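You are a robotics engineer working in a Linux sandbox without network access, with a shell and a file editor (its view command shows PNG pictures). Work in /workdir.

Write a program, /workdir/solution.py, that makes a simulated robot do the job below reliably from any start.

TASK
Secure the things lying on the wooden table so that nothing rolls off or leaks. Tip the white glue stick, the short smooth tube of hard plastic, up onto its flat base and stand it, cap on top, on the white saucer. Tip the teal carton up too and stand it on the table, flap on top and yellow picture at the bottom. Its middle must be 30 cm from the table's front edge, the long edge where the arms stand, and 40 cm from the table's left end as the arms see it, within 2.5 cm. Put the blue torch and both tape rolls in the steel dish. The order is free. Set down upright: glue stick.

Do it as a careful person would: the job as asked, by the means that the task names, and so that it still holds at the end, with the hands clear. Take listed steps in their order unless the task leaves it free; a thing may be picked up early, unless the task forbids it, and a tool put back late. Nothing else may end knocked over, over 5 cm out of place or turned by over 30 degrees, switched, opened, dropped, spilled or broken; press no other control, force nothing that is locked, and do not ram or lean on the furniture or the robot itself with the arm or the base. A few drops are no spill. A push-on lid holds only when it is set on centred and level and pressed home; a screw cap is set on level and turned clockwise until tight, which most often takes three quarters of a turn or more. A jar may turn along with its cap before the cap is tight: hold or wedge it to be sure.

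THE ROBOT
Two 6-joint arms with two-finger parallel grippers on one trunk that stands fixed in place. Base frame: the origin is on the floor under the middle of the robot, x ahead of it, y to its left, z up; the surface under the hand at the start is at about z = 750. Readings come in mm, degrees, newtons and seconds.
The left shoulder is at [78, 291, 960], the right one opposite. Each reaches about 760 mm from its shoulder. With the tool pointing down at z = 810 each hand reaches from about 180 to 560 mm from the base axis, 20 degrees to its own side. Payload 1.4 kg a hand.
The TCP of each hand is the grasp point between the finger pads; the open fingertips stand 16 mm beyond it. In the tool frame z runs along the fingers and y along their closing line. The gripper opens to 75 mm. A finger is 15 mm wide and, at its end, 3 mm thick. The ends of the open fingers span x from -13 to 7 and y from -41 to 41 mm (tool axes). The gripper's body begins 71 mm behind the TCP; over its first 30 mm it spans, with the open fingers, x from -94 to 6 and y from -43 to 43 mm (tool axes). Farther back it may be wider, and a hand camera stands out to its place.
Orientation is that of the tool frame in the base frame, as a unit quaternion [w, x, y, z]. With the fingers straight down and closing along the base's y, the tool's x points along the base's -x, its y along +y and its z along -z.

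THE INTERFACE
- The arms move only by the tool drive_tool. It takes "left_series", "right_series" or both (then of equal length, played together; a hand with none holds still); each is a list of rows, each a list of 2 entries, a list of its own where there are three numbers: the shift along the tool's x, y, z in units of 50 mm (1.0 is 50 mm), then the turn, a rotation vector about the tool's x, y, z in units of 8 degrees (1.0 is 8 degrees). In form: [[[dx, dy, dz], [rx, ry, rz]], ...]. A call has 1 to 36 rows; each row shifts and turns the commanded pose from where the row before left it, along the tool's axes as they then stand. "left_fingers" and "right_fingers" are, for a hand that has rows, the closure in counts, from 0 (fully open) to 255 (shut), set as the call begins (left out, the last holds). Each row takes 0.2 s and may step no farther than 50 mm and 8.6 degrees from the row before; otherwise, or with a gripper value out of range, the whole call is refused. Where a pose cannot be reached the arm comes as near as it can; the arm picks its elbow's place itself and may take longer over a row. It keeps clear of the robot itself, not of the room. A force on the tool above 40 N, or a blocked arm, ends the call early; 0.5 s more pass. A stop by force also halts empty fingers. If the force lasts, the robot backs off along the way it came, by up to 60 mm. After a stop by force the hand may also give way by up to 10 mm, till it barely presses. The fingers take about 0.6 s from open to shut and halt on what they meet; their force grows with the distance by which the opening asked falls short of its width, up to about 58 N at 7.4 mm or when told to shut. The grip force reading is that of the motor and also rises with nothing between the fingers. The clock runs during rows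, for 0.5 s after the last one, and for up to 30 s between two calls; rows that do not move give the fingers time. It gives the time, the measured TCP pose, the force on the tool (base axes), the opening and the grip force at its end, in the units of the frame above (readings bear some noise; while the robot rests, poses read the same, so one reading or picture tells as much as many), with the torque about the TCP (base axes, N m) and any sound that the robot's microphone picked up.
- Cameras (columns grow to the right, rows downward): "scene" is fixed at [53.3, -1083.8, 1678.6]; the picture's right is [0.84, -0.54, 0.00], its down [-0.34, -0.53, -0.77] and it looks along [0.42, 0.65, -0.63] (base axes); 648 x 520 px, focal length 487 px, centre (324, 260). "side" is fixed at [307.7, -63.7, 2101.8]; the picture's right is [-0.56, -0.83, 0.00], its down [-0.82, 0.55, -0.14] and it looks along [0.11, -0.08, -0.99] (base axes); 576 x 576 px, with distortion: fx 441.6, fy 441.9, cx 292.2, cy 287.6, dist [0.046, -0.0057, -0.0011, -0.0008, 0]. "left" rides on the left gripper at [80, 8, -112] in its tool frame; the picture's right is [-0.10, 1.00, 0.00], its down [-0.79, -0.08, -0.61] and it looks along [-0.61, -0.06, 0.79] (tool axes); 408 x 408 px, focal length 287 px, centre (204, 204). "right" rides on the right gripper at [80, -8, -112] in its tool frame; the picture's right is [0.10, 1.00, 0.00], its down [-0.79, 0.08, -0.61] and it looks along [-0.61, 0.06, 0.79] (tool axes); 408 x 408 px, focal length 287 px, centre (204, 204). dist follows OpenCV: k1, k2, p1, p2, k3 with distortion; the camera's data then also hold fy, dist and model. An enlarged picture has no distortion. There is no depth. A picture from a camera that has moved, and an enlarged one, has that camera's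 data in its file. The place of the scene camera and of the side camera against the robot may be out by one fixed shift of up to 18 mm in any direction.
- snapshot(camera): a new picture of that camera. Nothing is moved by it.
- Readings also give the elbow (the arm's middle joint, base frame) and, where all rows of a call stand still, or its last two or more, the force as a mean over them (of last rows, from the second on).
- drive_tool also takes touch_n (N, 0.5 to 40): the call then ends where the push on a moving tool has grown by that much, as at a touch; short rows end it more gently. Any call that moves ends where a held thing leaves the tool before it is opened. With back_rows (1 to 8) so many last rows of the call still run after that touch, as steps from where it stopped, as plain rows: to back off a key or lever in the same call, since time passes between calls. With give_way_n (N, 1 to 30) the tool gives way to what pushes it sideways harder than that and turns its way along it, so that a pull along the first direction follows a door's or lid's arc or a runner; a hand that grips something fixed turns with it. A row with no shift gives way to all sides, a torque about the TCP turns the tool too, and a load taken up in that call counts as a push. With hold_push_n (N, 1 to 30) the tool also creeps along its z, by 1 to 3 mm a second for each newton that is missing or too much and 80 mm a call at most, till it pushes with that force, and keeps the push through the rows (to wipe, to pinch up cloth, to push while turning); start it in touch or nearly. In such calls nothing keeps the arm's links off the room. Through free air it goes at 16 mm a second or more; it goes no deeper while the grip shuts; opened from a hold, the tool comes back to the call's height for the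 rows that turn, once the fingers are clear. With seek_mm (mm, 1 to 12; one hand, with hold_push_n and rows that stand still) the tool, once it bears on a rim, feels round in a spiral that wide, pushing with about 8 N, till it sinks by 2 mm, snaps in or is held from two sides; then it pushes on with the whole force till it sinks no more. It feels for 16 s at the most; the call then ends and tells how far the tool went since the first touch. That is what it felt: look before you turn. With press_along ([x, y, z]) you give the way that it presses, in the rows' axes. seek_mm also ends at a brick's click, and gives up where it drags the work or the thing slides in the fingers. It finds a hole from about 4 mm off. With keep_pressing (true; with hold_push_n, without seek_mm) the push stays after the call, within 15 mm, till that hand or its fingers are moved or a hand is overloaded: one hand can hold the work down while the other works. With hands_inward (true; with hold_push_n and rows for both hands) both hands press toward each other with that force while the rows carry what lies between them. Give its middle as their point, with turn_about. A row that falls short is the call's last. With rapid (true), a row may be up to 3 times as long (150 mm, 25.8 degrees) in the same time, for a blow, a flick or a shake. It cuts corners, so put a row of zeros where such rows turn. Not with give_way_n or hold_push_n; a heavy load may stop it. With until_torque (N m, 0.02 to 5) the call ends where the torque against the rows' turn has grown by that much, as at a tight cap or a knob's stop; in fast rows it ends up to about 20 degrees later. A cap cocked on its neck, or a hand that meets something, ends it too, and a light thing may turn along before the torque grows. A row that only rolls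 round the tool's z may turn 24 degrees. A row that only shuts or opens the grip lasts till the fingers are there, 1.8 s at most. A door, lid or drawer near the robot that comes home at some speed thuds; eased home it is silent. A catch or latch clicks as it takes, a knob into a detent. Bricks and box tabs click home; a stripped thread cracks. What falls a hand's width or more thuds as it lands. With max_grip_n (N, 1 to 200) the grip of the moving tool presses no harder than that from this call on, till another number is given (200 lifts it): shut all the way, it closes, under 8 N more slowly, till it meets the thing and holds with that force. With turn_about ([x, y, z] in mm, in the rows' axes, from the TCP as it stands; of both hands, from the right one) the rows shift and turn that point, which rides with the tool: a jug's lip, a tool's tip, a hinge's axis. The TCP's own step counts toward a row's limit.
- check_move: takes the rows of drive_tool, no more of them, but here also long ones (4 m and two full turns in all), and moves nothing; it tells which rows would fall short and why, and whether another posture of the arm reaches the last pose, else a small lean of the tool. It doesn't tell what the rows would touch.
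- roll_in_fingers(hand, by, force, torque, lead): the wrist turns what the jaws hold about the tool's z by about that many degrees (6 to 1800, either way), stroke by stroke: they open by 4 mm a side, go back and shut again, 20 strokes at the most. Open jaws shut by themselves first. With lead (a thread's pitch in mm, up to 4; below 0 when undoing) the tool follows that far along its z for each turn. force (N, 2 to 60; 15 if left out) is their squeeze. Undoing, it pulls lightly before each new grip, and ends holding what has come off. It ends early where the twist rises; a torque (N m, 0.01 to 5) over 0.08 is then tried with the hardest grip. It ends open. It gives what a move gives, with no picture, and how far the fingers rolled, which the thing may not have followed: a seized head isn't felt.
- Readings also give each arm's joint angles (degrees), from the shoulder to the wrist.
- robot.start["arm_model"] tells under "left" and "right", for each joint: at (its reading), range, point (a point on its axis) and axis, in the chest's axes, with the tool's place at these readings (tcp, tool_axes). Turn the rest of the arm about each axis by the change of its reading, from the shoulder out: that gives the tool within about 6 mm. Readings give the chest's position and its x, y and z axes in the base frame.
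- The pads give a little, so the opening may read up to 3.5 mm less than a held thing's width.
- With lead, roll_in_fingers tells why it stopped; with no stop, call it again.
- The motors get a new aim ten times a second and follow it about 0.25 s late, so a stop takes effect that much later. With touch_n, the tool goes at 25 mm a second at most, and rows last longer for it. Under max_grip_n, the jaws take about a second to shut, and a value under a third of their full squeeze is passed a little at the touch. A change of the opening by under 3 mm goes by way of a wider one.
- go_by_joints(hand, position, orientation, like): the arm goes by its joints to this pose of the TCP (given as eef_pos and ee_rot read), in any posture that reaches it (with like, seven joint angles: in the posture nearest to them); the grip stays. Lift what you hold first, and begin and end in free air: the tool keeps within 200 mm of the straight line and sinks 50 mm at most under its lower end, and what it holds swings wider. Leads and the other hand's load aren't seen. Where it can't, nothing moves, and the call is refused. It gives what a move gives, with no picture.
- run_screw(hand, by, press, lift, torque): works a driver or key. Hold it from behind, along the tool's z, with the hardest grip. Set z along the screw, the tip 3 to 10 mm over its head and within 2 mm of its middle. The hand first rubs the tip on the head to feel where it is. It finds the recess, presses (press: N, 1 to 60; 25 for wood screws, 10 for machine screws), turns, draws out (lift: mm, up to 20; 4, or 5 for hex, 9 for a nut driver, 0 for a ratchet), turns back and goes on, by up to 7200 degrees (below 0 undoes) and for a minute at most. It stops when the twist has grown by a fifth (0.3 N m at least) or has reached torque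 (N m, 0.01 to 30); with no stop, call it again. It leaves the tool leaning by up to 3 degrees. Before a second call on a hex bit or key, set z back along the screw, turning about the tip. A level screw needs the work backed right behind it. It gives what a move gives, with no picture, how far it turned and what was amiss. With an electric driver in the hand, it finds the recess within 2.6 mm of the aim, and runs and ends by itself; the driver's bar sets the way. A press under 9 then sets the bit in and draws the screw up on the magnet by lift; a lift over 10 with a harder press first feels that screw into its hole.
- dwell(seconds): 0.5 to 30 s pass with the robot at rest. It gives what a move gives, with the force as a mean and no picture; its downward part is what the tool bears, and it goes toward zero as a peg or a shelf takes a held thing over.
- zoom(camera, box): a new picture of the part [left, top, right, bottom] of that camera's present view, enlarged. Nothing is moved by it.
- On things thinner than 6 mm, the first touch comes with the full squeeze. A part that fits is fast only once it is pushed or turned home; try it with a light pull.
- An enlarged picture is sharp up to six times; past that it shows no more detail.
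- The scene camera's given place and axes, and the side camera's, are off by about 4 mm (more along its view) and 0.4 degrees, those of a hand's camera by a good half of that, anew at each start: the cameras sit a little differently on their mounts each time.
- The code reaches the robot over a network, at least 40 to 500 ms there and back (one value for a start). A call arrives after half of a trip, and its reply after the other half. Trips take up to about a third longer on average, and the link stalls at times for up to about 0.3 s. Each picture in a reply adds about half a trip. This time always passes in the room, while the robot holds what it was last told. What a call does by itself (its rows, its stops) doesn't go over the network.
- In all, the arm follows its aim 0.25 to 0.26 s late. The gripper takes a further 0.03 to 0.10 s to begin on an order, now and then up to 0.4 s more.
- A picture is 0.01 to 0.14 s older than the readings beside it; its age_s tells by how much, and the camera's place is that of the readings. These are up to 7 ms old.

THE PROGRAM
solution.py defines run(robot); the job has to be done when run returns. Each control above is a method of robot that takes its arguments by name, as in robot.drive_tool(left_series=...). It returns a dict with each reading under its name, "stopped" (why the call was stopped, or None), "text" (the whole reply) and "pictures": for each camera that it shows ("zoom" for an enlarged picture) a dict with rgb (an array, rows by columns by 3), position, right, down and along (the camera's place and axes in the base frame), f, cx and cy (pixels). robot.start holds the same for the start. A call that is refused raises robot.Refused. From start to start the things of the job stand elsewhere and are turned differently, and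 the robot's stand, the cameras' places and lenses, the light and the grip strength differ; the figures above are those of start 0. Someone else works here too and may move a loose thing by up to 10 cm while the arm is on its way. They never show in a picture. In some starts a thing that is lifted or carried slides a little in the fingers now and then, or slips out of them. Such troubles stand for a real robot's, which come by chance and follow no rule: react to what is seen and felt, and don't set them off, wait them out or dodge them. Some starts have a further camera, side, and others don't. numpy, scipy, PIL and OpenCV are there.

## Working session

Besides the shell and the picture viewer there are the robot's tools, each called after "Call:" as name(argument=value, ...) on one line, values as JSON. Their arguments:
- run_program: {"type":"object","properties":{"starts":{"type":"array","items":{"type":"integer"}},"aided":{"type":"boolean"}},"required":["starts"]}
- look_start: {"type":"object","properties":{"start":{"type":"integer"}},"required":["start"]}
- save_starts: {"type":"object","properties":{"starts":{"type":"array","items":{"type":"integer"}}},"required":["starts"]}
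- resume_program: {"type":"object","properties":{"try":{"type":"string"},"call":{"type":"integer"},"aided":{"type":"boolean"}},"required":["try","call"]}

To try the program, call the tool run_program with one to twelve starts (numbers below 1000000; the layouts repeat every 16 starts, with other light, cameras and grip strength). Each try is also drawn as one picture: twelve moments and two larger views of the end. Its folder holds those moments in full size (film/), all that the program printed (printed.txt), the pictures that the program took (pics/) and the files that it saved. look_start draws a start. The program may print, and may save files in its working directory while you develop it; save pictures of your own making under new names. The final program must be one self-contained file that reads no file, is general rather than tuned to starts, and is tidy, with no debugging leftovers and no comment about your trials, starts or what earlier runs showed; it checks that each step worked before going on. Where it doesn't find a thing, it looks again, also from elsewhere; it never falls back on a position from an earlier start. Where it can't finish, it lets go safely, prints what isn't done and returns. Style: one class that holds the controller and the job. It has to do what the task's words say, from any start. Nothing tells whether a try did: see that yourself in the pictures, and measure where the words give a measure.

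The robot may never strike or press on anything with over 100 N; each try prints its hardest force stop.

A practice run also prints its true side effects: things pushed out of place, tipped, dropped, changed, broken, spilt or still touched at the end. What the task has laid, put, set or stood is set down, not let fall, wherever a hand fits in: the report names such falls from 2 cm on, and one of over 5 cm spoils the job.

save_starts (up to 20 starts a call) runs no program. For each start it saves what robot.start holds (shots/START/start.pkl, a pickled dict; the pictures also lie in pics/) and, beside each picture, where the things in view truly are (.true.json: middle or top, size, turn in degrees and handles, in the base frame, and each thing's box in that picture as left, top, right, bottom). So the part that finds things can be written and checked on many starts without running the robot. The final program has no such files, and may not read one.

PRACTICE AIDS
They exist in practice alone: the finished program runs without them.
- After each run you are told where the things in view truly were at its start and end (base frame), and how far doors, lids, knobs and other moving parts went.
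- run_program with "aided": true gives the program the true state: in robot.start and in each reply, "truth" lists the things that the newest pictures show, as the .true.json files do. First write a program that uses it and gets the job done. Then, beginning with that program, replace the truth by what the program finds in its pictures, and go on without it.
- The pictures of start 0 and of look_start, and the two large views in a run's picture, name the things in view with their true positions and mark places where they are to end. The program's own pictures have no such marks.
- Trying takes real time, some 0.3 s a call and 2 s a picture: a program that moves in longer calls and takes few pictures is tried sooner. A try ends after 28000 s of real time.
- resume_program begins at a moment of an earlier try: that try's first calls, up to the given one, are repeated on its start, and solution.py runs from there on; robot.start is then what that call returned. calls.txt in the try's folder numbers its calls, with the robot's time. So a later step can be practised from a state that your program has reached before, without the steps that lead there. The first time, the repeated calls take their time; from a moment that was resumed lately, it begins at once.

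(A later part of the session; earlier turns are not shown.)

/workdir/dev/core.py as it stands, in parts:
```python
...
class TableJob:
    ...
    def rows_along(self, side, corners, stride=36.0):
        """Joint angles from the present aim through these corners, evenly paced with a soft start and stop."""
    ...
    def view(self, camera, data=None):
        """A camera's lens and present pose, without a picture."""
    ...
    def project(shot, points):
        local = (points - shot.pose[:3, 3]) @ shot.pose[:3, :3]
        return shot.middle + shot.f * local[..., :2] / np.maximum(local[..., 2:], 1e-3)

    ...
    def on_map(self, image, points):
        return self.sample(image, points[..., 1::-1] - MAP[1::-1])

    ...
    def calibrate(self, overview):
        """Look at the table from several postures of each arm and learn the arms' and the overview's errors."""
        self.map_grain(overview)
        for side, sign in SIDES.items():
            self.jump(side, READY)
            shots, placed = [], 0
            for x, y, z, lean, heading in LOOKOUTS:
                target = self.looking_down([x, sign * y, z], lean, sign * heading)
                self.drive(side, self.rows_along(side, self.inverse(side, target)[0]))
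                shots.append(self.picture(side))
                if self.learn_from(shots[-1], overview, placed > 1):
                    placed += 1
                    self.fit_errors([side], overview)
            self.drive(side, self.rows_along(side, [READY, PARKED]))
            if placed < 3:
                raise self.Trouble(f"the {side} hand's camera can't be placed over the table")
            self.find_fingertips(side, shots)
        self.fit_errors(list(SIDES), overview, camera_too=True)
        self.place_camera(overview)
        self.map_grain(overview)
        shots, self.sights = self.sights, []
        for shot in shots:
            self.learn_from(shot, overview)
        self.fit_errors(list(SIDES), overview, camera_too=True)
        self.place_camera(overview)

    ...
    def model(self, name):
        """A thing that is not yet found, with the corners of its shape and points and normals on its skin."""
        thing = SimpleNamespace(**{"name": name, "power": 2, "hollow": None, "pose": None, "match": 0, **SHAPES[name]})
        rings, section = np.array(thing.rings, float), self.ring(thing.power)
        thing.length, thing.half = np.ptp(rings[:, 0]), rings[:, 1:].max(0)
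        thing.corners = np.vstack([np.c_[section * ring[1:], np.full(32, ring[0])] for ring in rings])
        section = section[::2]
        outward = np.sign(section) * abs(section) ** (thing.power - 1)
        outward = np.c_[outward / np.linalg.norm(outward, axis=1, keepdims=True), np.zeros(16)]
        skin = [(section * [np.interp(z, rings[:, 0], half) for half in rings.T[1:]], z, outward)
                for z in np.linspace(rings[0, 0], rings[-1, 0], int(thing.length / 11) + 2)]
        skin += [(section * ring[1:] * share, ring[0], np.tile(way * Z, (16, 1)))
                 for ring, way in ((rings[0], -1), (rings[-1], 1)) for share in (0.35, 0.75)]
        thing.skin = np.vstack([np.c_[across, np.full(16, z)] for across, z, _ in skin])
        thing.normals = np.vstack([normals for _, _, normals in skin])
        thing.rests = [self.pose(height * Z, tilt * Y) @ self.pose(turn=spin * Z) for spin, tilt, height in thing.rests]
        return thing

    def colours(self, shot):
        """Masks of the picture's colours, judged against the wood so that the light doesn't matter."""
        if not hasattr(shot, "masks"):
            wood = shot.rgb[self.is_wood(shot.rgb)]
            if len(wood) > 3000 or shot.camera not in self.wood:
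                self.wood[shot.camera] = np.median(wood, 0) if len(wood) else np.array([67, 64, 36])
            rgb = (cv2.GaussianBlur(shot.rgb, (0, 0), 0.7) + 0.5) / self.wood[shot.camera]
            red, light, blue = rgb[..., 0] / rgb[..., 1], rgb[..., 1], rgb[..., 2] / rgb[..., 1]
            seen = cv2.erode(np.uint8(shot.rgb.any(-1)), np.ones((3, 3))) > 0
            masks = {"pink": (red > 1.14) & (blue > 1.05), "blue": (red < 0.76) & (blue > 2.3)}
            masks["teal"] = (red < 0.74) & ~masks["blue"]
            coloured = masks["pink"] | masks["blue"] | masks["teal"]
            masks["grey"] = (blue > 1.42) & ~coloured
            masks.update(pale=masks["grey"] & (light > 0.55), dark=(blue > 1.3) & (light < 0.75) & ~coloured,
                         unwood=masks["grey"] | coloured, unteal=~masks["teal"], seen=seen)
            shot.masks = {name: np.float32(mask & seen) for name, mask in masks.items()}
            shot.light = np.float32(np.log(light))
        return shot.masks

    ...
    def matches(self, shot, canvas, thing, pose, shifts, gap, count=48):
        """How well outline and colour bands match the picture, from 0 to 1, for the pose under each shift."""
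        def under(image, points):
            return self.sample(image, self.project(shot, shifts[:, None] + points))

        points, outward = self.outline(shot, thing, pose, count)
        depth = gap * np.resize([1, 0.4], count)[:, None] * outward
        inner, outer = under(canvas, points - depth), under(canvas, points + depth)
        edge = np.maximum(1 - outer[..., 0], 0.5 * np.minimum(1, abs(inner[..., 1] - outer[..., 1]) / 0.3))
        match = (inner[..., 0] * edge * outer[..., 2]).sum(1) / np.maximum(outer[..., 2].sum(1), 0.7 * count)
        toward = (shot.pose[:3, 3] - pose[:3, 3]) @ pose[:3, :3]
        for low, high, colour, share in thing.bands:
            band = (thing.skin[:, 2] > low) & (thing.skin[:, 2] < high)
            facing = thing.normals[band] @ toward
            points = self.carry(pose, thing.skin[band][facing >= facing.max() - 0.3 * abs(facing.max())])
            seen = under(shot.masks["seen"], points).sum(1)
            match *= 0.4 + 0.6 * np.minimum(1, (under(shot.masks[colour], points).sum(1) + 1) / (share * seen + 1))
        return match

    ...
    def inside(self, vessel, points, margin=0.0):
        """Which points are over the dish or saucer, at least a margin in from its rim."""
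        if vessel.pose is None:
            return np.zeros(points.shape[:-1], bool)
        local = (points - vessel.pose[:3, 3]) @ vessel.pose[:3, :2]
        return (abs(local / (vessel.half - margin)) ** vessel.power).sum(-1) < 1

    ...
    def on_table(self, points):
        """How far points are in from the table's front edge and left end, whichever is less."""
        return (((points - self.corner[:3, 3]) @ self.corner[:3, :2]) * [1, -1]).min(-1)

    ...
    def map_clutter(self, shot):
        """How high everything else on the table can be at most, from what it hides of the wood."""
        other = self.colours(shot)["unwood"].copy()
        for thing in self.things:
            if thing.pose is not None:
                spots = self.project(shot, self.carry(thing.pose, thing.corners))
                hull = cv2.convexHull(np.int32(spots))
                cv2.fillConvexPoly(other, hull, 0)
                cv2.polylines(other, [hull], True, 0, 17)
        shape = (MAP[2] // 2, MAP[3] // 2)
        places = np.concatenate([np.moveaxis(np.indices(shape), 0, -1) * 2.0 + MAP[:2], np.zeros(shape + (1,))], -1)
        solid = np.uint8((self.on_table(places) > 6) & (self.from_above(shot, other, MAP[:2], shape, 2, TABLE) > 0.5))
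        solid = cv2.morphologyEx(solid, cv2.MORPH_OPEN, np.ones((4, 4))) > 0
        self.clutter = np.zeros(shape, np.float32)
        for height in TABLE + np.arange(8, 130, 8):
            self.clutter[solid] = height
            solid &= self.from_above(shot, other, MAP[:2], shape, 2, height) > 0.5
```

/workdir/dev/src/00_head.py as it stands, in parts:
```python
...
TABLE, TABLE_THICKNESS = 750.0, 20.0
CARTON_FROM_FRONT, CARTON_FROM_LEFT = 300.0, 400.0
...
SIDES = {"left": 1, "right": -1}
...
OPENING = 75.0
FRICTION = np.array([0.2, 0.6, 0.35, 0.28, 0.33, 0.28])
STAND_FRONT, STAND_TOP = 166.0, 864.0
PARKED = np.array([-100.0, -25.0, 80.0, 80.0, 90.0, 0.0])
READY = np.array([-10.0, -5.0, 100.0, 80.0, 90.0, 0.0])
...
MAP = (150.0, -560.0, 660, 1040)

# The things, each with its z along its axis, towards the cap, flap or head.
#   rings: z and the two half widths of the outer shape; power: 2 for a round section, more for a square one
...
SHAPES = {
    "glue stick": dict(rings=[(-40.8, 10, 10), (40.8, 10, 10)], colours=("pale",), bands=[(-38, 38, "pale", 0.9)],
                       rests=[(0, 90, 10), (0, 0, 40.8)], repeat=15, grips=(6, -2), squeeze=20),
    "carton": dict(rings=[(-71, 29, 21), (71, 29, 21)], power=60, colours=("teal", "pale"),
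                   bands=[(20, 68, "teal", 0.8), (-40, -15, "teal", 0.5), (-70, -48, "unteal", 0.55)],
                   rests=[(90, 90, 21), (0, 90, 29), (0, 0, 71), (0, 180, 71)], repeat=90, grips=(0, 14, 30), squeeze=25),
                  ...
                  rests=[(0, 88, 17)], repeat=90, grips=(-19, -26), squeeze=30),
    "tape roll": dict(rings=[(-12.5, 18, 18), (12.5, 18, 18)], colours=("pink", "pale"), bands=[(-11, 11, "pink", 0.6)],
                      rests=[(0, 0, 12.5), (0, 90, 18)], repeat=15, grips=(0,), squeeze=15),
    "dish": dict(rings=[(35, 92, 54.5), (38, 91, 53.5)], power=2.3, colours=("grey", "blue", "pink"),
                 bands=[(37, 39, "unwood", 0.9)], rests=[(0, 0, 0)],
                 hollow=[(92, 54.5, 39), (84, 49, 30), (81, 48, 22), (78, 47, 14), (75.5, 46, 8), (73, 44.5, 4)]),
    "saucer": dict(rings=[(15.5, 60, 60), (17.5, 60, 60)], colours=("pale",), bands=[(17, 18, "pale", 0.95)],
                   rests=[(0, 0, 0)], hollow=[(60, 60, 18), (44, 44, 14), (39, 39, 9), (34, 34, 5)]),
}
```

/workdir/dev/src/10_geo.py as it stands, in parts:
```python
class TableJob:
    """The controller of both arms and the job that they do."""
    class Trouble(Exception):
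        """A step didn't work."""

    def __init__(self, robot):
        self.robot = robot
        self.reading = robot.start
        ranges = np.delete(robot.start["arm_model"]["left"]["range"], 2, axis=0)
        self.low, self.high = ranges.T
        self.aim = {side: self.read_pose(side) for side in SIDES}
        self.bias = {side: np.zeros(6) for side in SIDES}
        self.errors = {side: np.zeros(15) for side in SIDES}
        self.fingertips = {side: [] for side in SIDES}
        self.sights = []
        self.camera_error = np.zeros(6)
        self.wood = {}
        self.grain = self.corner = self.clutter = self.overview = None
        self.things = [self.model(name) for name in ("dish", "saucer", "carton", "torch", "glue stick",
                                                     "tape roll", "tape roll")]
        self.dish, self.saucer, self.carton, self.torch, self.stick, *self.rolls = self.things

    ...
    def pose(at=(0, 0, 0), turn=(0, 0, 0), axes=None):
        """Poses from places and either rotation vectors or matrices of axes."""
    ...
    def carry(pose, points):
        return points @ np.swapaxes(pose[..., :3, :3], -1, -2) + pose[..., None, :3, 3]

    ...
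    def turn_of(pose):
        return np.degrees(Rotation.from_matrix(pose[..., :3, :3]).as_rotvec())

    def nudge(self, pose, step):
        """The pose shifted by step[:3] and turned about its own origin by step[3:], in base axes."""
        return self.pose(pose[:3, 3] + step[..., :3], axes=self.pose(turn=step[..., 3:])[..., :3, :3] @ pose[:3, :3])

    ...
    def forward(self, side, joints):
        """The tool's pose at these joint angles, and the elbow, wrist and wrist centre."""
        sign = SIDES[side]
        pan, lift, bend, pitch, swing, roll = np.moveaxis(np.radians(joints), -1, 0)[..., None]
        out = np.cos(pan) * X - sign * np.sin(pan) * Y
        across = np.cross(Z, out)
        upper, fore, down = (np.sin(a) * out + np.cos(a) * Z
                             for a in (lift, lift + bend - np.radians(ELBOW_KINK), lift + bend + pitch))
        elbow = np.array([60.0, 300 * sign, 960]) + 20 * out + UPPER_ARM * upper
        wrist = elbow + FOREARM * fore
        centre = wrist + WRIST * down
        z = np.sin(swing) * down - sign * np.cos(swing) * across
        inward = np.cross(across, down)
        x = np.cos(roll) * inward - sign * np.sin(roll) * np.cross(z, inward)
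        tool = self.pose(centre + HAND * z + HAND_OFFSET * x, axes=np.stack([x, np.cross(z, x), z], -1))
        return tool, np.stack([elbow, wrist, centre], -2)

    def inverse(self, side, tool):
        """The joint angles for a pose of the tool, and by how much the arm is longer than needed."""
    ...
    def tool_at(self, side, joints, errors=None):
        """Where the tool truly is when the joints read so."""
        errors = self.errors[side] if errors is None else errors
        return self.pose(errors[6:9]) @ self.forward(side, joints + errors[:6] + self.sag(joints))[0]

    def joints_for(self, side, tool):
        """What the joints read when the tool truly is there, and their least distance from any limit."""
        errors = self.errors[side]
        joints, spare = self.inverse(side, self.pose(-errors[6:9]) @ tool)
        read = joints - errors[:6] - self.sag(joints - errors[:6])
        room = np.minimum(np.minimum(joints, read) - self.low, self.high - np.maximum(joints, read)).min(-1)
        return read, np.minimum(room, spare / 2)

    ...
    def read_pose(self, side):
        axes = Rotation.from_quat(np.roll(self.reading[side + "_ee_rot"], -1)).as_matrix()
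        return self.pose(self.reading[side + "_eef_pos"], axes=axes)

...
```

View /workdir/pics/t.png

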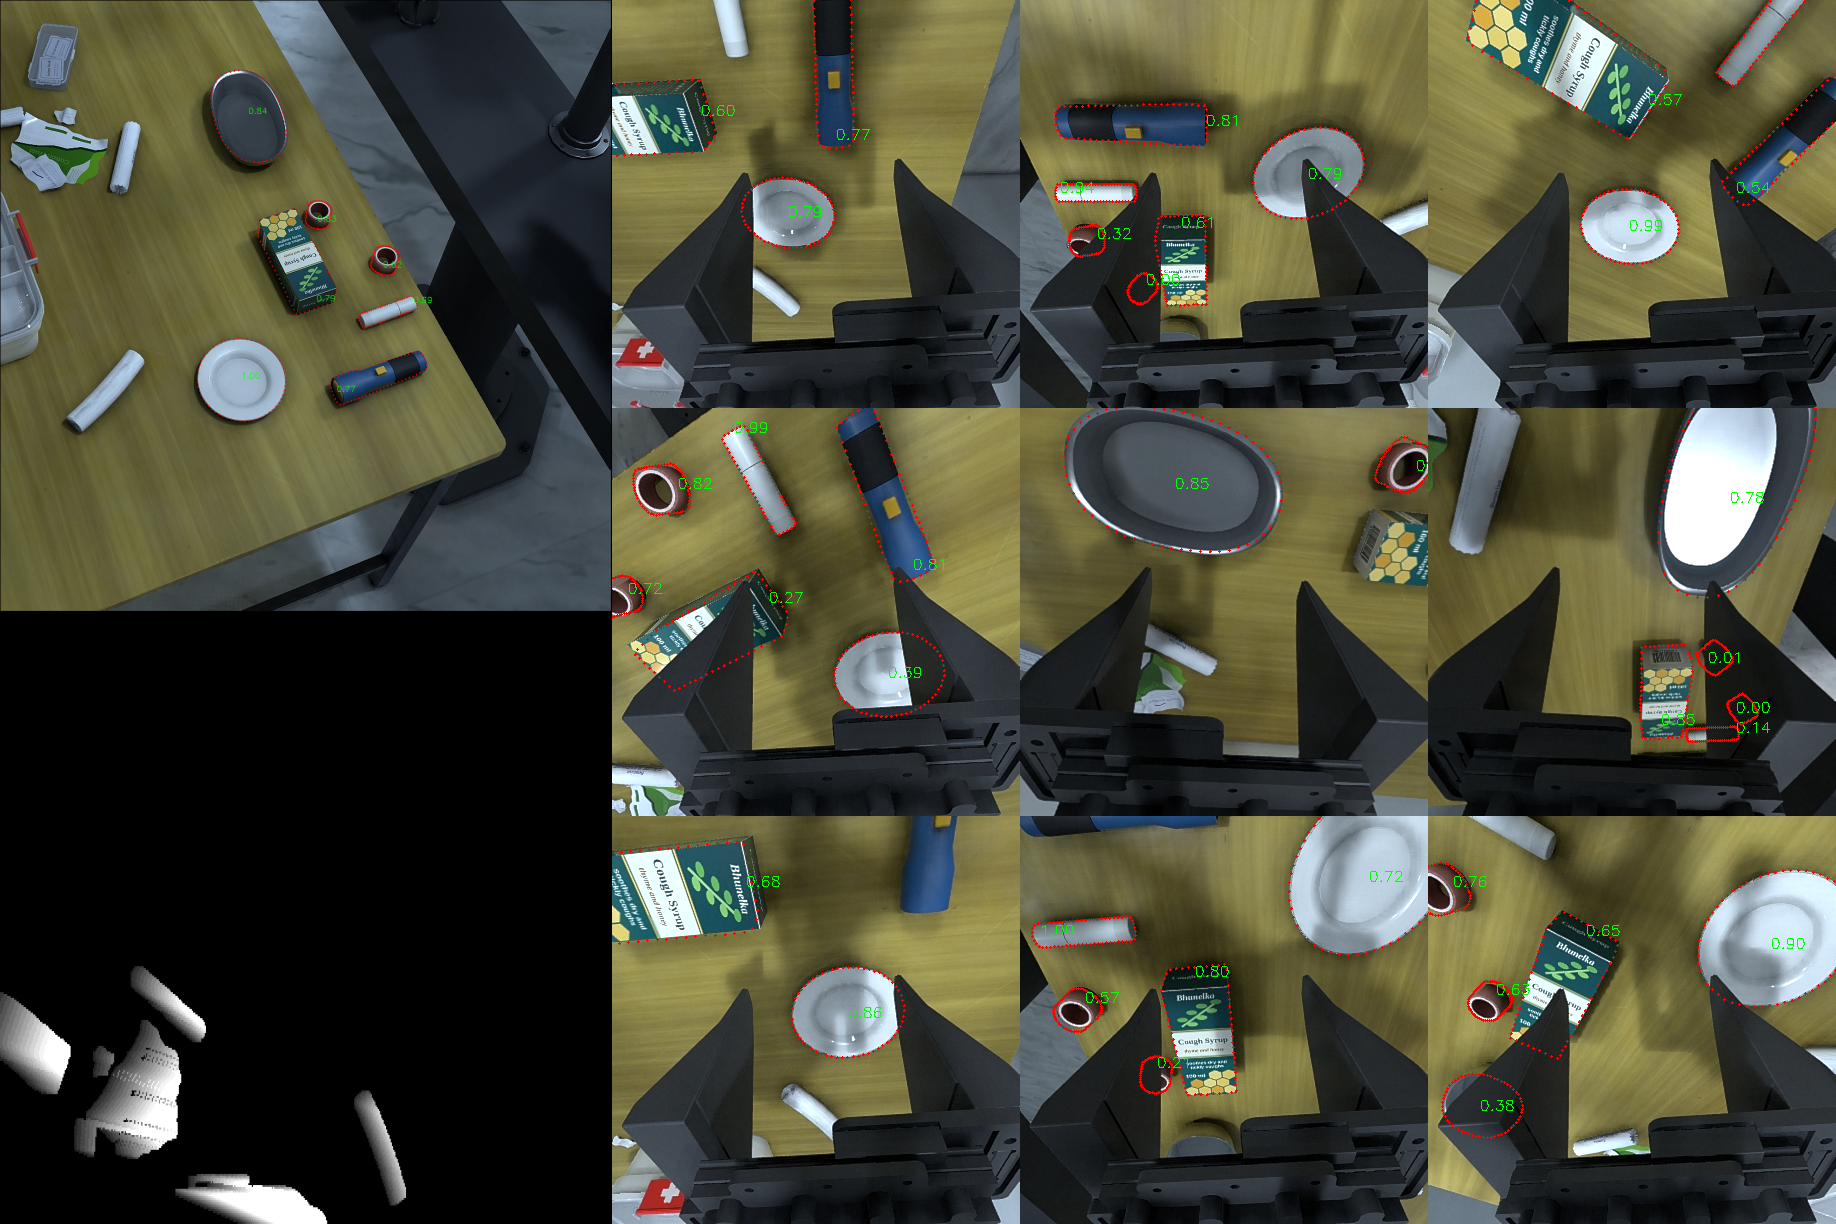

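```bash
cd /workdir; python3 - <<'E'
def sub(p,a,b):
    p='/workdir/dev/src/'+p; s=open(p).read(); assert s.count(a)==1,(p,a,s.count(a)); open(p,'w').write(s.replace(a,b))
sub('00_head.py','''colours=("pink", "pale"), bands=[(-11, 11, "pink", 0.6)],
                      rests''','''colours=("pink", "pale"),
                      bands=[(-11, 11, "pink", 0.6), (12.55, 13, "grey", 0.35)],
                      rests''')
sub('00_head.py','''hollow=[(92, 54.5, 39), (84, 49, 30), (81, 48, 22), (78, 47, 14), (75.5, 46, 8), (73, 44.5, 4)]),''','''hollow=[(92, 54.5, 39), (85, 49.5, 38), (73, 44.5, 4)]),''')
sub('00_head.py','''(44, 44, 14), (39, 39, 9), (34, 34, 5)]''','''(44, 44, 14), (34, 34, 5)]''')
sub('00_head.py','''# The things, each''','''# The gaps that are told apart between the hand and a thing, and the least match of a thing that counts as seen.
GAPS = (1, 4, 8, 14)
SEEN = 0.5

# The things, each''')
sub('50_things.py','''(section * ring[1:] * share, ring[0], np.tile(way * Z, (16, 1)))''','''(section * ring[1:] * share, ring[0] + 0.1 * way, np.tile(way * Z, (16, 1)))''')
sub('50_things.py','(0.35, 0.75)','(0.4, 0.83)')
sub('50_things.py','0.7 * count','0.45 * count')
sub('50_things.py','''            masks = {"pink"''','''            for part in getattr(shot, "hidden", ()):
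                seen[cv2.dilate(self.silhouette(shot, part), np.ones((11, 11))) > 0] = False
            masks = {"pink"''')
sub('50_things.py','''    def colours(self, shot):''','''    def silhouette(self, shot, points):
        spots = np.clip(self.project(shot, points), -5000, 5000)
        return cv2.fillConvexPoly(np.zeros(shot.rgb.shape[:2], np.uint8), cv2.convexHull(np.int32(spots)), 1)

    def colours(self, shot):''')
sub('50_things.py','''                spots = self.project(shot, self.carry(thing.pose, thing.corners))
                hull = cv2.convexHull(np.int32(spots))
                cv2.fillConvexPoly(other, hull, 0)
                cv2.polylines(other, [hull], True, 0, 17)
''','''                corners = self.carry(thing.pose, thing.corners)
                other[cv2.dilate(self.silhouette(shot, np.r_[corners, corners * [1, 1, 0] + TABLE * Z] if thing.hollow
                                                 else corners), np.ones((15, 15))) > 0] = 0
''')
sub('10_geo.py','and the elbow, wrist and wrist centre.','and the middles of the wrist\'s three motors.')
sub('10_geo.py','np.stack([elbow, wrist, centre], -2)','np.stack([wrist, centre, centre - 65 * inward], -2)')
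E
cat > dev/src/20_motion.py <<'E'

    # ---------------------------------------------------------------- motion

    def drive(self, side, path, **options):
        """Command one row for each set of joint angles in the path."""
        poses = self.forward(side, np.clip(path, self.low + 0.2, self.high - 0.2))[0]
        for first in range(0, len(poses), 36):
            self.send(side, poses[first:first + 36], **options)

    def send(self, side, poses, **options):
        steps = np.linalg.inv(np.concatenate([self.aim[side][None], poses[:-1]])) @ poses
        rows = np.stack([steps[:, :3, 3] / 50, self.turn_of(steps) / 8], 1).tolist()
        self.reading = self.robot.drive_tool(**{side + "_series": rows}, **options)
        self.aim[side] = poses[-1]
        if self.reading["stopped"] or "out of reach" in self.reading["text"]:
            self.aim[side], self.bias[side] = self.read_pose(side), np.zeros(6)
            raise self.Trouble(f"the {side} arm stopped: {self.reading['stopped'] or 'out of reach'}")

    def follow(self, side, corners, stride=32.0, **options):
        """Go through these joint angles at an even pace, leading each joint by its friction."""
        corners = np.vstack([self.joints(side), corners])
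        share = np.linspace(0, len(corners) - 1, 30 * len(corners))
        fine = np.stack([np.interp(share, np.arange(len(corners)), column) for column in corners.T], 1)
        poses = self.forward(side, fine)[0]
        steps = np.linalg.inv(poses[:-1]) @ poses[1:]
        cost = np.maximum(np.linalg.norm(steps[:, :3, 3], axis=1) / stride,
                          np.linalg.norm(self.turn_of(steps), axis=1) / min(5.5, stride / 4))
        cost = np.r_[0, np.cumsum(cost + 1e-9)]
        count = int(cost[-1]) + 3
        pace = np.minimum(1, np.minimum(np.arange(1, count + 1), np.arange(count, 0, -1)) / 2)
        marks = np.cumsum(pace) / pace.sum() * cost[-1]
        path = np.stack([np.interp(marks, cost, column) for column in fine.T], 1)
        way = np.clip(np.diff(path, axis=0, prepend=corners[:1]) / (0.12 * pace / min(pace.sum(), 4))[:, None], -1, 1)
        path = path + self.bias[side] + FRICTION * way
        gap = self.inverse(side, self.aim[side])[0] - path[0]
        lead_in = path[0] + gap * np.linspace(1, 0, int(abs(gap).sum() / 4) + 2)[1:-1, None]
        self.drive(side, np.vstack([lead_in, path]), **options)

    def straight(self, side, target, stride=14.0, **options):
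        """Take the tool along a straight line to a pose."""
        start = self.tool(side)
        step = np.r_[(target - start)[:3, 3], self.turn_of(target @ np.linalg.inv(start))]
        self.follow(side, self.joints_for(side, self.nudge(start, np.linspace(0, step, 7)[1:]))[0], stride, **options)

    def settle(self, side, target, tolerance=1.6):
        """Work off what friction and load have left between the tool and its target; returns what remains."""
        wanted = self.joints_for(side, target)[0]
        for attempt in range(5):
            tool = self.tool(side)
            miss = np.linalg.norm((target - tool)[:3, 3])
            if attempt == 4 or max(miss, 1.5 * np.linalg.norm(self.turn_of(target @ np.linalg.inv(tool)))) < tolerance:
                return miss
            self.bias[side] = np.clip(self.bias[side] + 0.6 * (wanted - self.joints(side)), -2, 2)
            self.follow(side, wanted)

    def set_fingers(self, side, opening, squeeze=200):
        """Open or shut the fingers with the arm at rest; returns the opening that they reach."""
        counts = int(round(255 * (1 - min(opening / OPENING, 1))))
        self.send(side, np.array([self.aim[side]] * 3), **{side + "_fingers": counts}, max_grip_n=squeeze)
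        return self.reading[side + "_width"]

    def jump(self, side, joints):
        """Go by the joints through free air; this also makes the commanded pose known exactly."""
        target = self.forward(side, joints)[0]
        self.reading = self.robot.go_by_joints(
            hand=side, position=target[:3, 3].tolist(), like=np.insert(joints, 2, 0).tolist(),
            orientation=np.roll(Rotation.from_matrix(target[:3, :3]).as_quat(), 1).tolist())
        self.aim[side], self.bias[side] = target, np.zeros(6)

    def travel(self, side, joints, heights, load=None):
        """Go to these joint angles on the lowest arch that keeps the arm and its load clear."""
        if self.joints(side)[0] < READY[0] - 45:
            self.follow(side, READY)
        start, share = self.joints(side), np.linspace(0, 1, 33)[1:, None]
        arch = np.sqrt(np.abs(np.sin(np.pi * share)))
        points = self.hand_points(self.reading[side + "_width"])
        points = points if load is None else np.r_[points, load]
        paths, rooms = [], []
        for rise, draw_in in product((0, 3, 6, 9, 13, 18, 25, 35), (0, 0.7)):
            path = start + (joints - start) * share ** 2 * (3 - 2 * share) + rise * arch * [0, -1, draw_in, 0, 0, 0]
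            paths.append(np.clip(path, self.low + 1.5, self.high - 1.5))
            rooms.append(self.room(side, paths[-1][:-1], points, heights, sink=10 * arch[:-1]).min() - 0.02 * rise)
        if max(rooms) < -2:
            raise self.Trouble(f"the {side} arm finds no clear way")
        self.follow(side, paths[np.argmax(rooms)], 32 if load is None else 24)

    def park(self, side):
        """Take an arm up and out of the scene camera's view."""
        if abs(self.joints(side) - PARKED).max() > 5:
            self.travel(side, READY, self.heights())
            self.jump(side, READY)
            self.follow(side, PARKED)
E
python3 - <<'E'
def sub(p,a,b):
    p='/workdir/dev/src/'+p; s=open(p).read(); assert s.count(a)==1,(p,a,s.count(a)); open(p,'w').write(s.replace(a,b))
sub('40_calib.py','''            self.jump(side, READY)
''','''            self.follow(side, READY)
''')
sub('40_calib.py','self.drive(side, self.rows_along(side, self.inverse(side, target)[0]))','self.follow(side, self.inverse(side, target)[0])')
sub('40_calib.py','self.drive(side, self.rows_along(side, [READY, PARKED]))','self.follow(side, [READY, PARKED])')
E
cat > dev/src/60_plan.py <<'E'

    # ---------------------------------------------------------------- planning

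    @staticmethod
    def finger_points(opening, way):
        """Points on one finger, from its tip back to its root."""
        return np.array([(x, way * (opening / 2 + y), z) for z in (16, 8, 0, -12, -26, -42, -58)
                         for x in (np.interp(z, [-58, 0, 16], [-38, -13, -4]), 7)
                         for y in (0, np.interp(z, [-58, 0, 16], [28, 6, 3]))])

    def hand_points(self, opening):
        """Points on the fingers, their slides, the gripper's body and the camera, in the tool frame."""
        slides = product((-90, -64, -16), np.outer([-1, 1], [opening / 2, opening / 2 + 28]).ravel(), [-58])
        body = product((-94, -69, -44, -19, 6), (-43, -22, 0, 22, 43), [-69])
        neck = [(-76, 0, -120), (-44, -32, -120), (-44, 32, -120), (20, 0, -113), (50, 0, -113)]
        camera = product((77, 99), (-19, 19), (-109, -131))
        return np.vstack([self.finger_points(opening, -1), self.finger_points(opening, 1), *slides, *body, *neck, *camera])

    def heights(self, without=None):
        """The height of everything on the table, widened by each of the gaps."""
        top = cv2.resize(self.clutter, MAP[:1:-1], interpolation=cv2.INTER_NEAREST)
        for thing in self.things:
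            if thing.pose is None or thing is without:
                continue
            corners = self.carry(thing.pose, thing.corners)
            slabs = [(corners, corners[:, 2].max())]
            if thing.hollow:
                rings = np.vstack([np.linspace(*pair, 9) for pair in zip(thing.hollow, thing.hollow[1:])])
                slabs = [(self.carry(thing.pose, np.c_[self.ring(thing.power) * ring[:2], np.zeros(32)]), TABLE + ring[2])
                         for ring in rings]
            layer = np.zeros_like(top)
            for points, height in slabs:
                cv2.fillConvexPoly(layer, cv2.convexHull(np.int32(np.round(points[:, 1::-1] - MAP[1::-1]))), height)
            top = np.maximum(top, layer)
        layers = []
        for step in np.diff(GAPS, prepend=0):
            top = cv2.dilate(top, cv2.getStructuringElement(cv2.MORPH_ELLIPSE, (2 * step + 1,) * 2))
            layers.append(top)
        return cv2.merge(layers)

    def gaps(self, heights, points):
        """How far points are from the things on the table, as far as the gaps tell it."""
        return np.minimum(np.float32(GAPS), points[..., 2:] - self.on_map(heights, points)).max(-1)

    def room(self, side, joints, points, heights, sink=0.0):
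        """The least distance of these points of the hand, and of the wrist, from things, table and the robot's stand."""
        motors = self.forward(side, joints + self.errors[side][:6])[1] + self.errors[side][6:9]
        wrist = (motors[:, :, None] + 42 * np.array([X, -X, Y, -Y, -Z])).reshape(len(joints), -1, 3)
        world = np.float32(np.concatenate([self.carry(self.tool_at(side, joints), points), wrist], 1))
        stand = np.maximum(world[..., 0] - self.errors[side][6] - STAND_FRONT, world[..., 2] - STAND_TOP)
        world[..., 2] -= sink
        # The fingertips may come close to the table, since that is how they reach round a thing.
        spare = 10 * np.r_[(points[:, 2] > -30) & (abs(points[:, 0]) < 30), np.zeros(wrist.shape[1])]
        return np.minimum(np.minimum(self.gaps(heights, world), stand - 3), world[..., 2] - TABLE - 2 + spare).min(1)

    def fitness(self, side, tools, away, opening, heights):
        """How well an arm can work at each pose and leave it along the way given: 1 is good, 0 is barely."""
        shape = tools.shape[:-2]
        stops = [self.joints_for(side, poses.reshape(-1, 4, 4)) for poses in (tools, self.pose(away) @ tools)]
        score = np.minimum((np.minimum(stops[0][1], stops[1][1]) - 2) / 7, 1.2)
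        points = self.hand_points(opening)
        for joints, _ in stops:
            left = np.flatnonzero(score > 0)
            for part in np.array_split(left, len(left) // 4000 + 1) if len(left) else ():
                score[part] = np.minimum(score[part], self.room(side, joints[part], points, heights) / 8)
        return score.reshape(shape)

    def way_out(self, thing, poses, tools):
        """The hand comes to and leaves a low thing from above, and a tall one along the fingers."""
        tall = np.ptp(self.carry(poses, thing.corners[::4])[..., 2], axis=-1) > 65
        return np.where(tall[..., None], -55 * tools[..., :3, 2], 48 * Z)

    def grasps(self, thing):
        """Ways to grip the thing as it rests, in its own frame, with the width gripped and a liking for each."""
        spin, tilt, grip = np.array(list(product(np.arange(0, 360, thing.repeat), np.arange(-180, 180, 5),
                                                 range(len(thing.grips))))).T
        local = (self.pose(np.take(thing.grips, grip)[:, None] * Z, spin[:, None] * Z)
                 @ self.pose(turn=tilt[:, None] * X) @ self.pose(turn=-90 * Z))
        tools = thing.pose @ local
        lean = np.degrees(np.arccos(np.clip(-tools[:, 2, 2], -1, 1)))
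        corners = self.carry(thing.pose, thing.corners)[:, 2]
        lowest = self.carry(tools, self.finger_points(0, 1))[..., 2].min(1)
        tools[:, 2, 3] += np.maximum(corners.min() + np.clip(np.ptp(corners) / 4 - 3, 2, 5) - lowest, 0)
        local = np.linalg.inv(thing.pose) @ tools
        skin = self.carry(np.linalg.inv(local), thing.skin)
        behind = ((skin[..., 0] > -100) & (skin[..., 0] < 14) & (skin[..., 2] < -58)).any(1)
        at_camera = np.linalg.norm(skin - [88, 0, -120], axis=-1).min(1) < 32
        steepest = 80 if np.ptp(corners) > 65 else 26 if thing in self.rolls else 46
        keep = (abs(tools[:, 2, 1]) < 0.06) & (lean < steepest) & ~behind & ~at_camera
        near = abs(thing.skin[:, 2] - thing.grips[0]) < 12
        widths = np.ptp(skin[:, near, 1], axis=1)
        return local[keep], widths[keep], (-0.08 * grip - 0.15 * (lean / 40) ** 2)[keep]

    def carton_goal(self):
        return self.carry(self.corner, np.array([[CARTON_FROM_FRONT, -CARTON_FROM_LEFT, 0]]))[0]

    def resting(self, thing):
        """The thing's pose with its place and heading taken out."""
        rest = min(thing.rests, key=lambda rest: abs(rest[2, :3] - thing.pose[2, :3]).sum())
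        return rest

    def goals(self, thing, heights):
        """Poses in which the thing may end, and what each is worth."""
        headings = self.pose(turn=np.arange(0, 360, 10)[:, None] * Z)
        if thing is self.carton or thing is self.stick:
            middle = self.carton_goal() if thing is self.carton else self.saucer.pose[:3, 3] + 5 * Z
            shifts = np.r_[[[0, 0, 0]], np.c_[9 * self.ring(2, 6), np.zeros(6)]]
            poses = (self.pose(middle + shifts + thing.length / 2 * Z)[:, None] @ headings).reshape(-1, 4, 4)
            free = self.gaps(heights, self.carry(poses, thing.skin) + 12 * Z).min(1)
            return poses, np.minimum(free / 8, 1.2) - 0.03 * np.linalg.norm(poses[:, :2, 3] - middle[:2], axis=1)
        # The torch lies along one side of the dish and the rolls along the other, a finger apart.
        if thing is self.torch:
            slots = np.array(list(product((-4, 0, 4), (-19, -16, -13, -9, 0, 9, 13, 16, 19), [0])))
            worth = 1.2 - 0.03 * (19 - abs(slots[:, 1]))
            headings = self.pose(turn=np.array([-6, 0, 6, 174, 180, 186])[:, None] * Z)
        else:
            slots = np.array(list(product((-52, -42, -33, -26, -20, 0, 20, 26, 33, 42, 52),
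                                          (-30, -26, -22, -17, -9, 0, 9, 17, 22, 26, 30), [0])))
            worth = 1.2 - 0.015 * abs(abs(slots[:, 0]) - 26) - 0.015 * abs(abs(slots[:, 1]) - 22)
            headings = headings[::2]
        others = [other for other in self.rolls if other is not thing and self.is_done(other)]
        if others and not self.is_done(self.torch):
            lane = (others[0].pose - self.dish.pose)[:3, 3] @ self.dish.pose[:3, 1]
            worth = worth - 0.5 * ((slots[:, 1] * lane < 0) != (thing is self.torch))
        poses = self.dish.pose @ self.pose(slots + 4 * Z)[:, None] @ headings @ self.resting(thing)
        skin = self.carry(poses, thing.skin)
        rise, near = np.moveaxis(np.maximum(self.on_map(heights, skin)[..., :2] - skin[..., 2:], 0).max(2), -1, 0)
        poses[..., 2, 3] += rise
        worth = worth[:, None] - 0.035 * rise - 0.008 * near
        best = np.argsort(-worth.max(1))[:10]
        return poses[best].reshape(-1, 4, 4), worth[best].ravel()

    def stopovers(self, thing, heights):
        """Free poses on the table where the thing can be laid down to be gripped anew."""
        spots = np.array(list(product(range(70, 400, 30), range(-690, -60, 30), [0])))
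        poses = (self.corner @ self.pose(spots)[:, None] @ self.pose(turn=np.arange(0, 360, 15)[:, None] * Z)
                 @ self.resting(thing)).reshape(-1, 4, 4)
        skin = self.carry(poses, thing.skin[::3])
        skin[..., 2] = TABLE
        return poses[(self.gaps(heights, skin).min(1) >= GAPS[-1]) & (self.on_table(skin).min(1) > 45)]

    def openings(self, width, in_dish=False):
        return min(width + (9 if in_dish else 20), OPENING)

    def plan(self, thing):
        """The thing's next move: to its goal or, where no one grip serves well, to a stopover."""
        heights = self.heights(thing)
        grasps, widths, liking = self.grasps(thing)
        goals, worth = self.goals(thing, heights)
        if not len(grasps):
            return None

        def rate(side, poses, chosen, in_dish=False):
            tools = poses[:, None] @ grasps[chosen]
            return self.fitness(side, tools, self.way_out(thing, poses[:, None], tools),
                                self.openings(widths.max(), in_dish), heights)

        def best_of(values, count):
            return np.argsort(-values)[:max(1, min(count, (values > 0).sum()))]

        everything, moves, picks, ends = np.arange(len(grasps)), [], {}, {}
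        for side in SIDES:
            picks[side] = rate(side, thing.pose[None], everything)[0]
            for tried, failed in thing.failures:
                picks[side] -= 0.4 * (tried == side) * (abs(grasps - failed)[:, :3, :3].max((1, 2)) < 0.2)
            ends[side] = np.minimum(rate(side, goals, everything, thing not in (self.carton, self.stick)), 1.2)
            ends[side] = np.minimum(ends[side], worth[:, None]) + 0.1 * np.minimum(ends[side], worth[:, None].max())
            least = np.minimum(picks[side], ends[side])
            values = np.where(least > 0, least + liking + 0.1 * (picks[side] + worth[:, None]), -9)
            goal, grasp = np.unravel_index(values.argmax(), values.shape)
            moves.append((values.max(), side, grasp, goals[goal], True))
        if max(move[0] for move in moves) < 0.75 and thing.stopovers < 4:
            spots = self.stopovers(thing, heights)
            onward = np.full(len(spots), -9.0)
            for side in SIDES:
                end = ends[side].max(0)
                chosen = best_of(np.where(end > 0, end + liking, 0), 20)
                least = np.minimum(rate(side, spots, chosen), end[chosen])
                onward = np.maximum(onward, np.where(least > 0, least + liking[chosen], -9).max(1))
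            spots, onward = spots[onward > -9], onward[onward > -9]
            for side in SIDES if len(spots) else ():
                chosen = best_of(np.where(picks[side] > 0, picks[side] + liking, 0), 20)
                least = np.minimum(rate(side, spots, chosen), picks[side][chosen])
                change = spots - thing.pose
                values = (np.minimum(np.where(least > 0, least + liking[chosen], -9), onward[:, None] + 0.2)
                          + (0.3 * onward - 0.0004 * np.linalg.norm(change[:, :3, 3], axis=1)
                             - 0.02 * np.linalg.norm(change[:, :3, :3], axis=(1, 2)))[:, None] - 0.6)
                spot, grasp = np.unravel_index(values.argmax(), values.shape)
                moves.append((values.max(), side, chosen[grasp], spots[spot], False))
        value, side, grasp, goal, final = max(moves, key=lambda move: move[0])
        if value < -3:
            return None
        return SimpleNamespace(thing=thing, side=side, grasp=grasps[grasp], width=widths[grasp], goal=goal,
                               final=final, value=value, heights=heights)

    def is_done(self, thing):
        if thing.pose is None:
            return False
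        middle, upright = thing.pose[:3, 3], thing.pose[2, 2] > 0.98
        if thing is self.carton:
            return upright and np.linalg.norm((middle - self.carton_goal())[:2]) < 18
        if thing is self.stick:
            return upright and self.inside(self.saucer, middle, 35)
        return self.inside(self.dish, middle, 14)
E
python3 - <<'E'
def sub(p,a,b):
    p='/workdir/dev/src/'+p; s=open(p).read(); assert s.count(a)==1,(p,a,s.count(a)); open(p,'w').write(s.replace(a,b))
sub('50_things.py','''        thing = SimpleNamespace(**{"name": name, "power": 2, "hollow": None, "pose": None, "match": 0, **SHAPES[name]})
''','''        thing = self.Thing(name, **SHAPES[name])
''')
sub('10_geo.py','''    def __init__(self, robot):''','''    class Thing:
        """One of the things of the job: its shape, where it was last seen, and what has been tried with it."""

        def __init__(self, name, power=2, hollow=None, **shape):
            vars(self).update(shape, name=name, power=power, hollow=hollow, pose=None, match=0, failures=[], stopovers=0)

    def __init__(self, robot):''')
E
cd dev; cat src/*.py > core.py; cd ..; cat > dev/t21.py <<'E'
import sys; sys.path.insert(0,'dev')
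from core import *
import pickle,json,time
np.set_printoptions(precision=0,suppress=True,linewidth=200)
def setup(s):
    d=pickle.load(open(f'shots/{s}/start.pkl','rb')); j=TableJob(SimpleNamespace(start=d)); j.clutter=np.zeros((330,520),np.float32); R=[]
    for t in json.load(open(f'shots/{s}/pics/000_scene.true.json'))['things']+json.load(open(f'shots/{s}/pics/000_side.true.json'))['things']:
        n=t['name']; at=lambda th,c,y:setattr(th,'pose',j.pose([*c[:2],750],y*Z)@th.rests[0])
        if n=='table top': j.corner=j.pose(np.array(t['top'])+[-465,600,0])
        if 'centre' not in t: continue
        c=np.array(t['centre'])
        if n=='glue stick': at(j.stick,c-[4.25,0,0],180)
        if n=='saucer': at(j.saucer,c,0)
        if n=='steel dressing dish': at(j.dish,c,t['yaw'])
        if n=='pocket torch': at(j.torch,c,t['yaw'])
        if n=='cough syrup carton': at(j.carton,c,90)
        if n=='plaster tape roll' and tuple(c) not in R: at(j.rolls[len(R)],c,0); R.append(tuple(c))
        if 'corners' in t: cv2.fillConvexPoly(j.clutter,np.int32((np.array(t['corners'])[:,1::-1]-MAP[1::-1])/2),t['top_z']+10)
    return j
if __name__=='__main__':
  for s in map(int,sys.argv[1:]):
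    j=setup(s); out=f'{s}:'; t0=time.time()
    for t in [j.torch,*j.rolls,j.carton,j.stick]:
        for k in range(4):
            m=j.plan(t)
            if m is None: out+=f' {t.name[:5]} NONE'; break
            a=t.pose@m.grasp; lean=np.degrees(np.arccos(-a[2,2]))*np.sign(-a[2,0])
            out+=f' {t.name[:3]}:{m.side[0]}{m.value:.2f}/{lean:.0f}'+('' if m.final else f'>{m.goal[:2,3]}')
            t.pose=m.goal
            if m.final:
                if t in j.rolls+[j.torch]: out+=str((np.linalg.inv(j.dish.pose)@t.pose)[:3,3])
                break
    print(out,'%.0fs'%(time.time()-t0))
E
(python3 dev/t21.py 0 1 2 3 4 5 6 7 > /tmp/a.txt 2>&1 &  python3 dev/t21.py 8 9 10 11 12 13 14 15 > /tmp/b.txt 2>&1; wait); cat /tmp/a.txt /tmp/b.txt
```

```text
0: tor:r0.84/38[ 4. -9. 24.] tap:r0.48/10[26. 26. 31.] tape  NONE car:l0.78/25 glu:r1.13/-30 9s
1: tor:l0.85/38[ 4.  9. 23.] tap:r0.53/-0[ 20. -26.  28.] tape  NONE car:r1.28/-5 glu:l0.90/-0>[330. 110.] glu:r1.36/-30 13s
2: tor:r0.89/33[-4.  9. 22.] tap:r0.71/10[ 20. -26.  23.] tape  NONE car:r1.30/-15 glu:r0.82/-30 7s
3: tor:l0.78/38[ 4. -9. 22.] tap:r0.25/-10[26. 26. 36.] tape  NONE car:l1.22/-25 glu:l1.33/35 8s
4: tor:l1.01/17[-4.  9. 22.] tap:r0.50/10[ 20. -26.  27.] tape  NONE car:l1.03/45 glu:r1.26/-30 8s
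5: tor:l0.57/42[-0.  9. 25.] tap:r0.59/-0[ 20. -26.  26.] tape  NONE car:l0.78/25 glu:r1.18/-30 8s
6: tor:l0.50/23>[430. -80.] tor:r1.01/-2[-4. -9. 23.] tap:r0.55/5[26. 26. 30.] tape  NONE car:l1.22/-25 glu:l1.29/40 9s
7: tor:l0.44/32>[ 480. -130.] tor:r0.94/-3[-4. -9. 25.] tap:r0.67/5[-20.  26.  24.] tape  NONE car:r0.87/25>[510.  20.] car:l1.40/-20 glu:l1.13/35 8s
8: tor:l0.59/-2>[380. 120.] tor:r0.99/-2[ 4.  9. 23.] tap:r0.49/-0[-20. -26.  29.] tape  NONE car:r1.30/-15 glu:r0.82/-30 9s
9: tor:l0.50/2>[370. -80.] tor:r1.02/-2[-4. -9. 22.] tap:r0.71/5[20. 26. 24.] tape  NONE car:l1.22/-25 glu:l1.33/35 9s
10: tor:l0.55/-2>[390. 110.] tor:r0.97/23[ 4.  9. 22.] tap:r0.46/-0[ 26. -26.  32.] tape  NONE car:r1.28/-5 glu:l0.90/-0>[330. 110.] glu:r1.36/-30 16s
11: tor:l0.39/27>[520. -80.] tor:r0.95/7[ 4. -9. 24.] tap:r0.59/-5[20. 26. 26.] tape  NONE car:l1.22/-25 glu:l1.33/35 7s
12: tor:r0.81/37[ 4.  9. 23.] tap:r0.68/10[-20. -26.  24.] tape  NONE car:l0.77/5>[410. -10.] car:l1.40/-20 glu:r1.18/-30 10s
13: tor:l0.78/37[ 4.  9. 24.] tap:r0.55/5[-20. -26.  27.] tape  NONE car:l1.11/35 glu:r1.26/-30 8s
14: tor:l0.90/32[ 4.  9. 23.] tap:r0.69/5[-20. -26.  24.] tape  NONE car:l1.22/-25 glu:l1.08/40 8s
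15: tor:l0.47/13>[380. -80.] tor:r1.01/-2[-4.  9. 23.] tap:r0.55/-0[ 26. -26.  30.] tape  NONE car:l1.11/35 glu:r1.26/-30 9s
```

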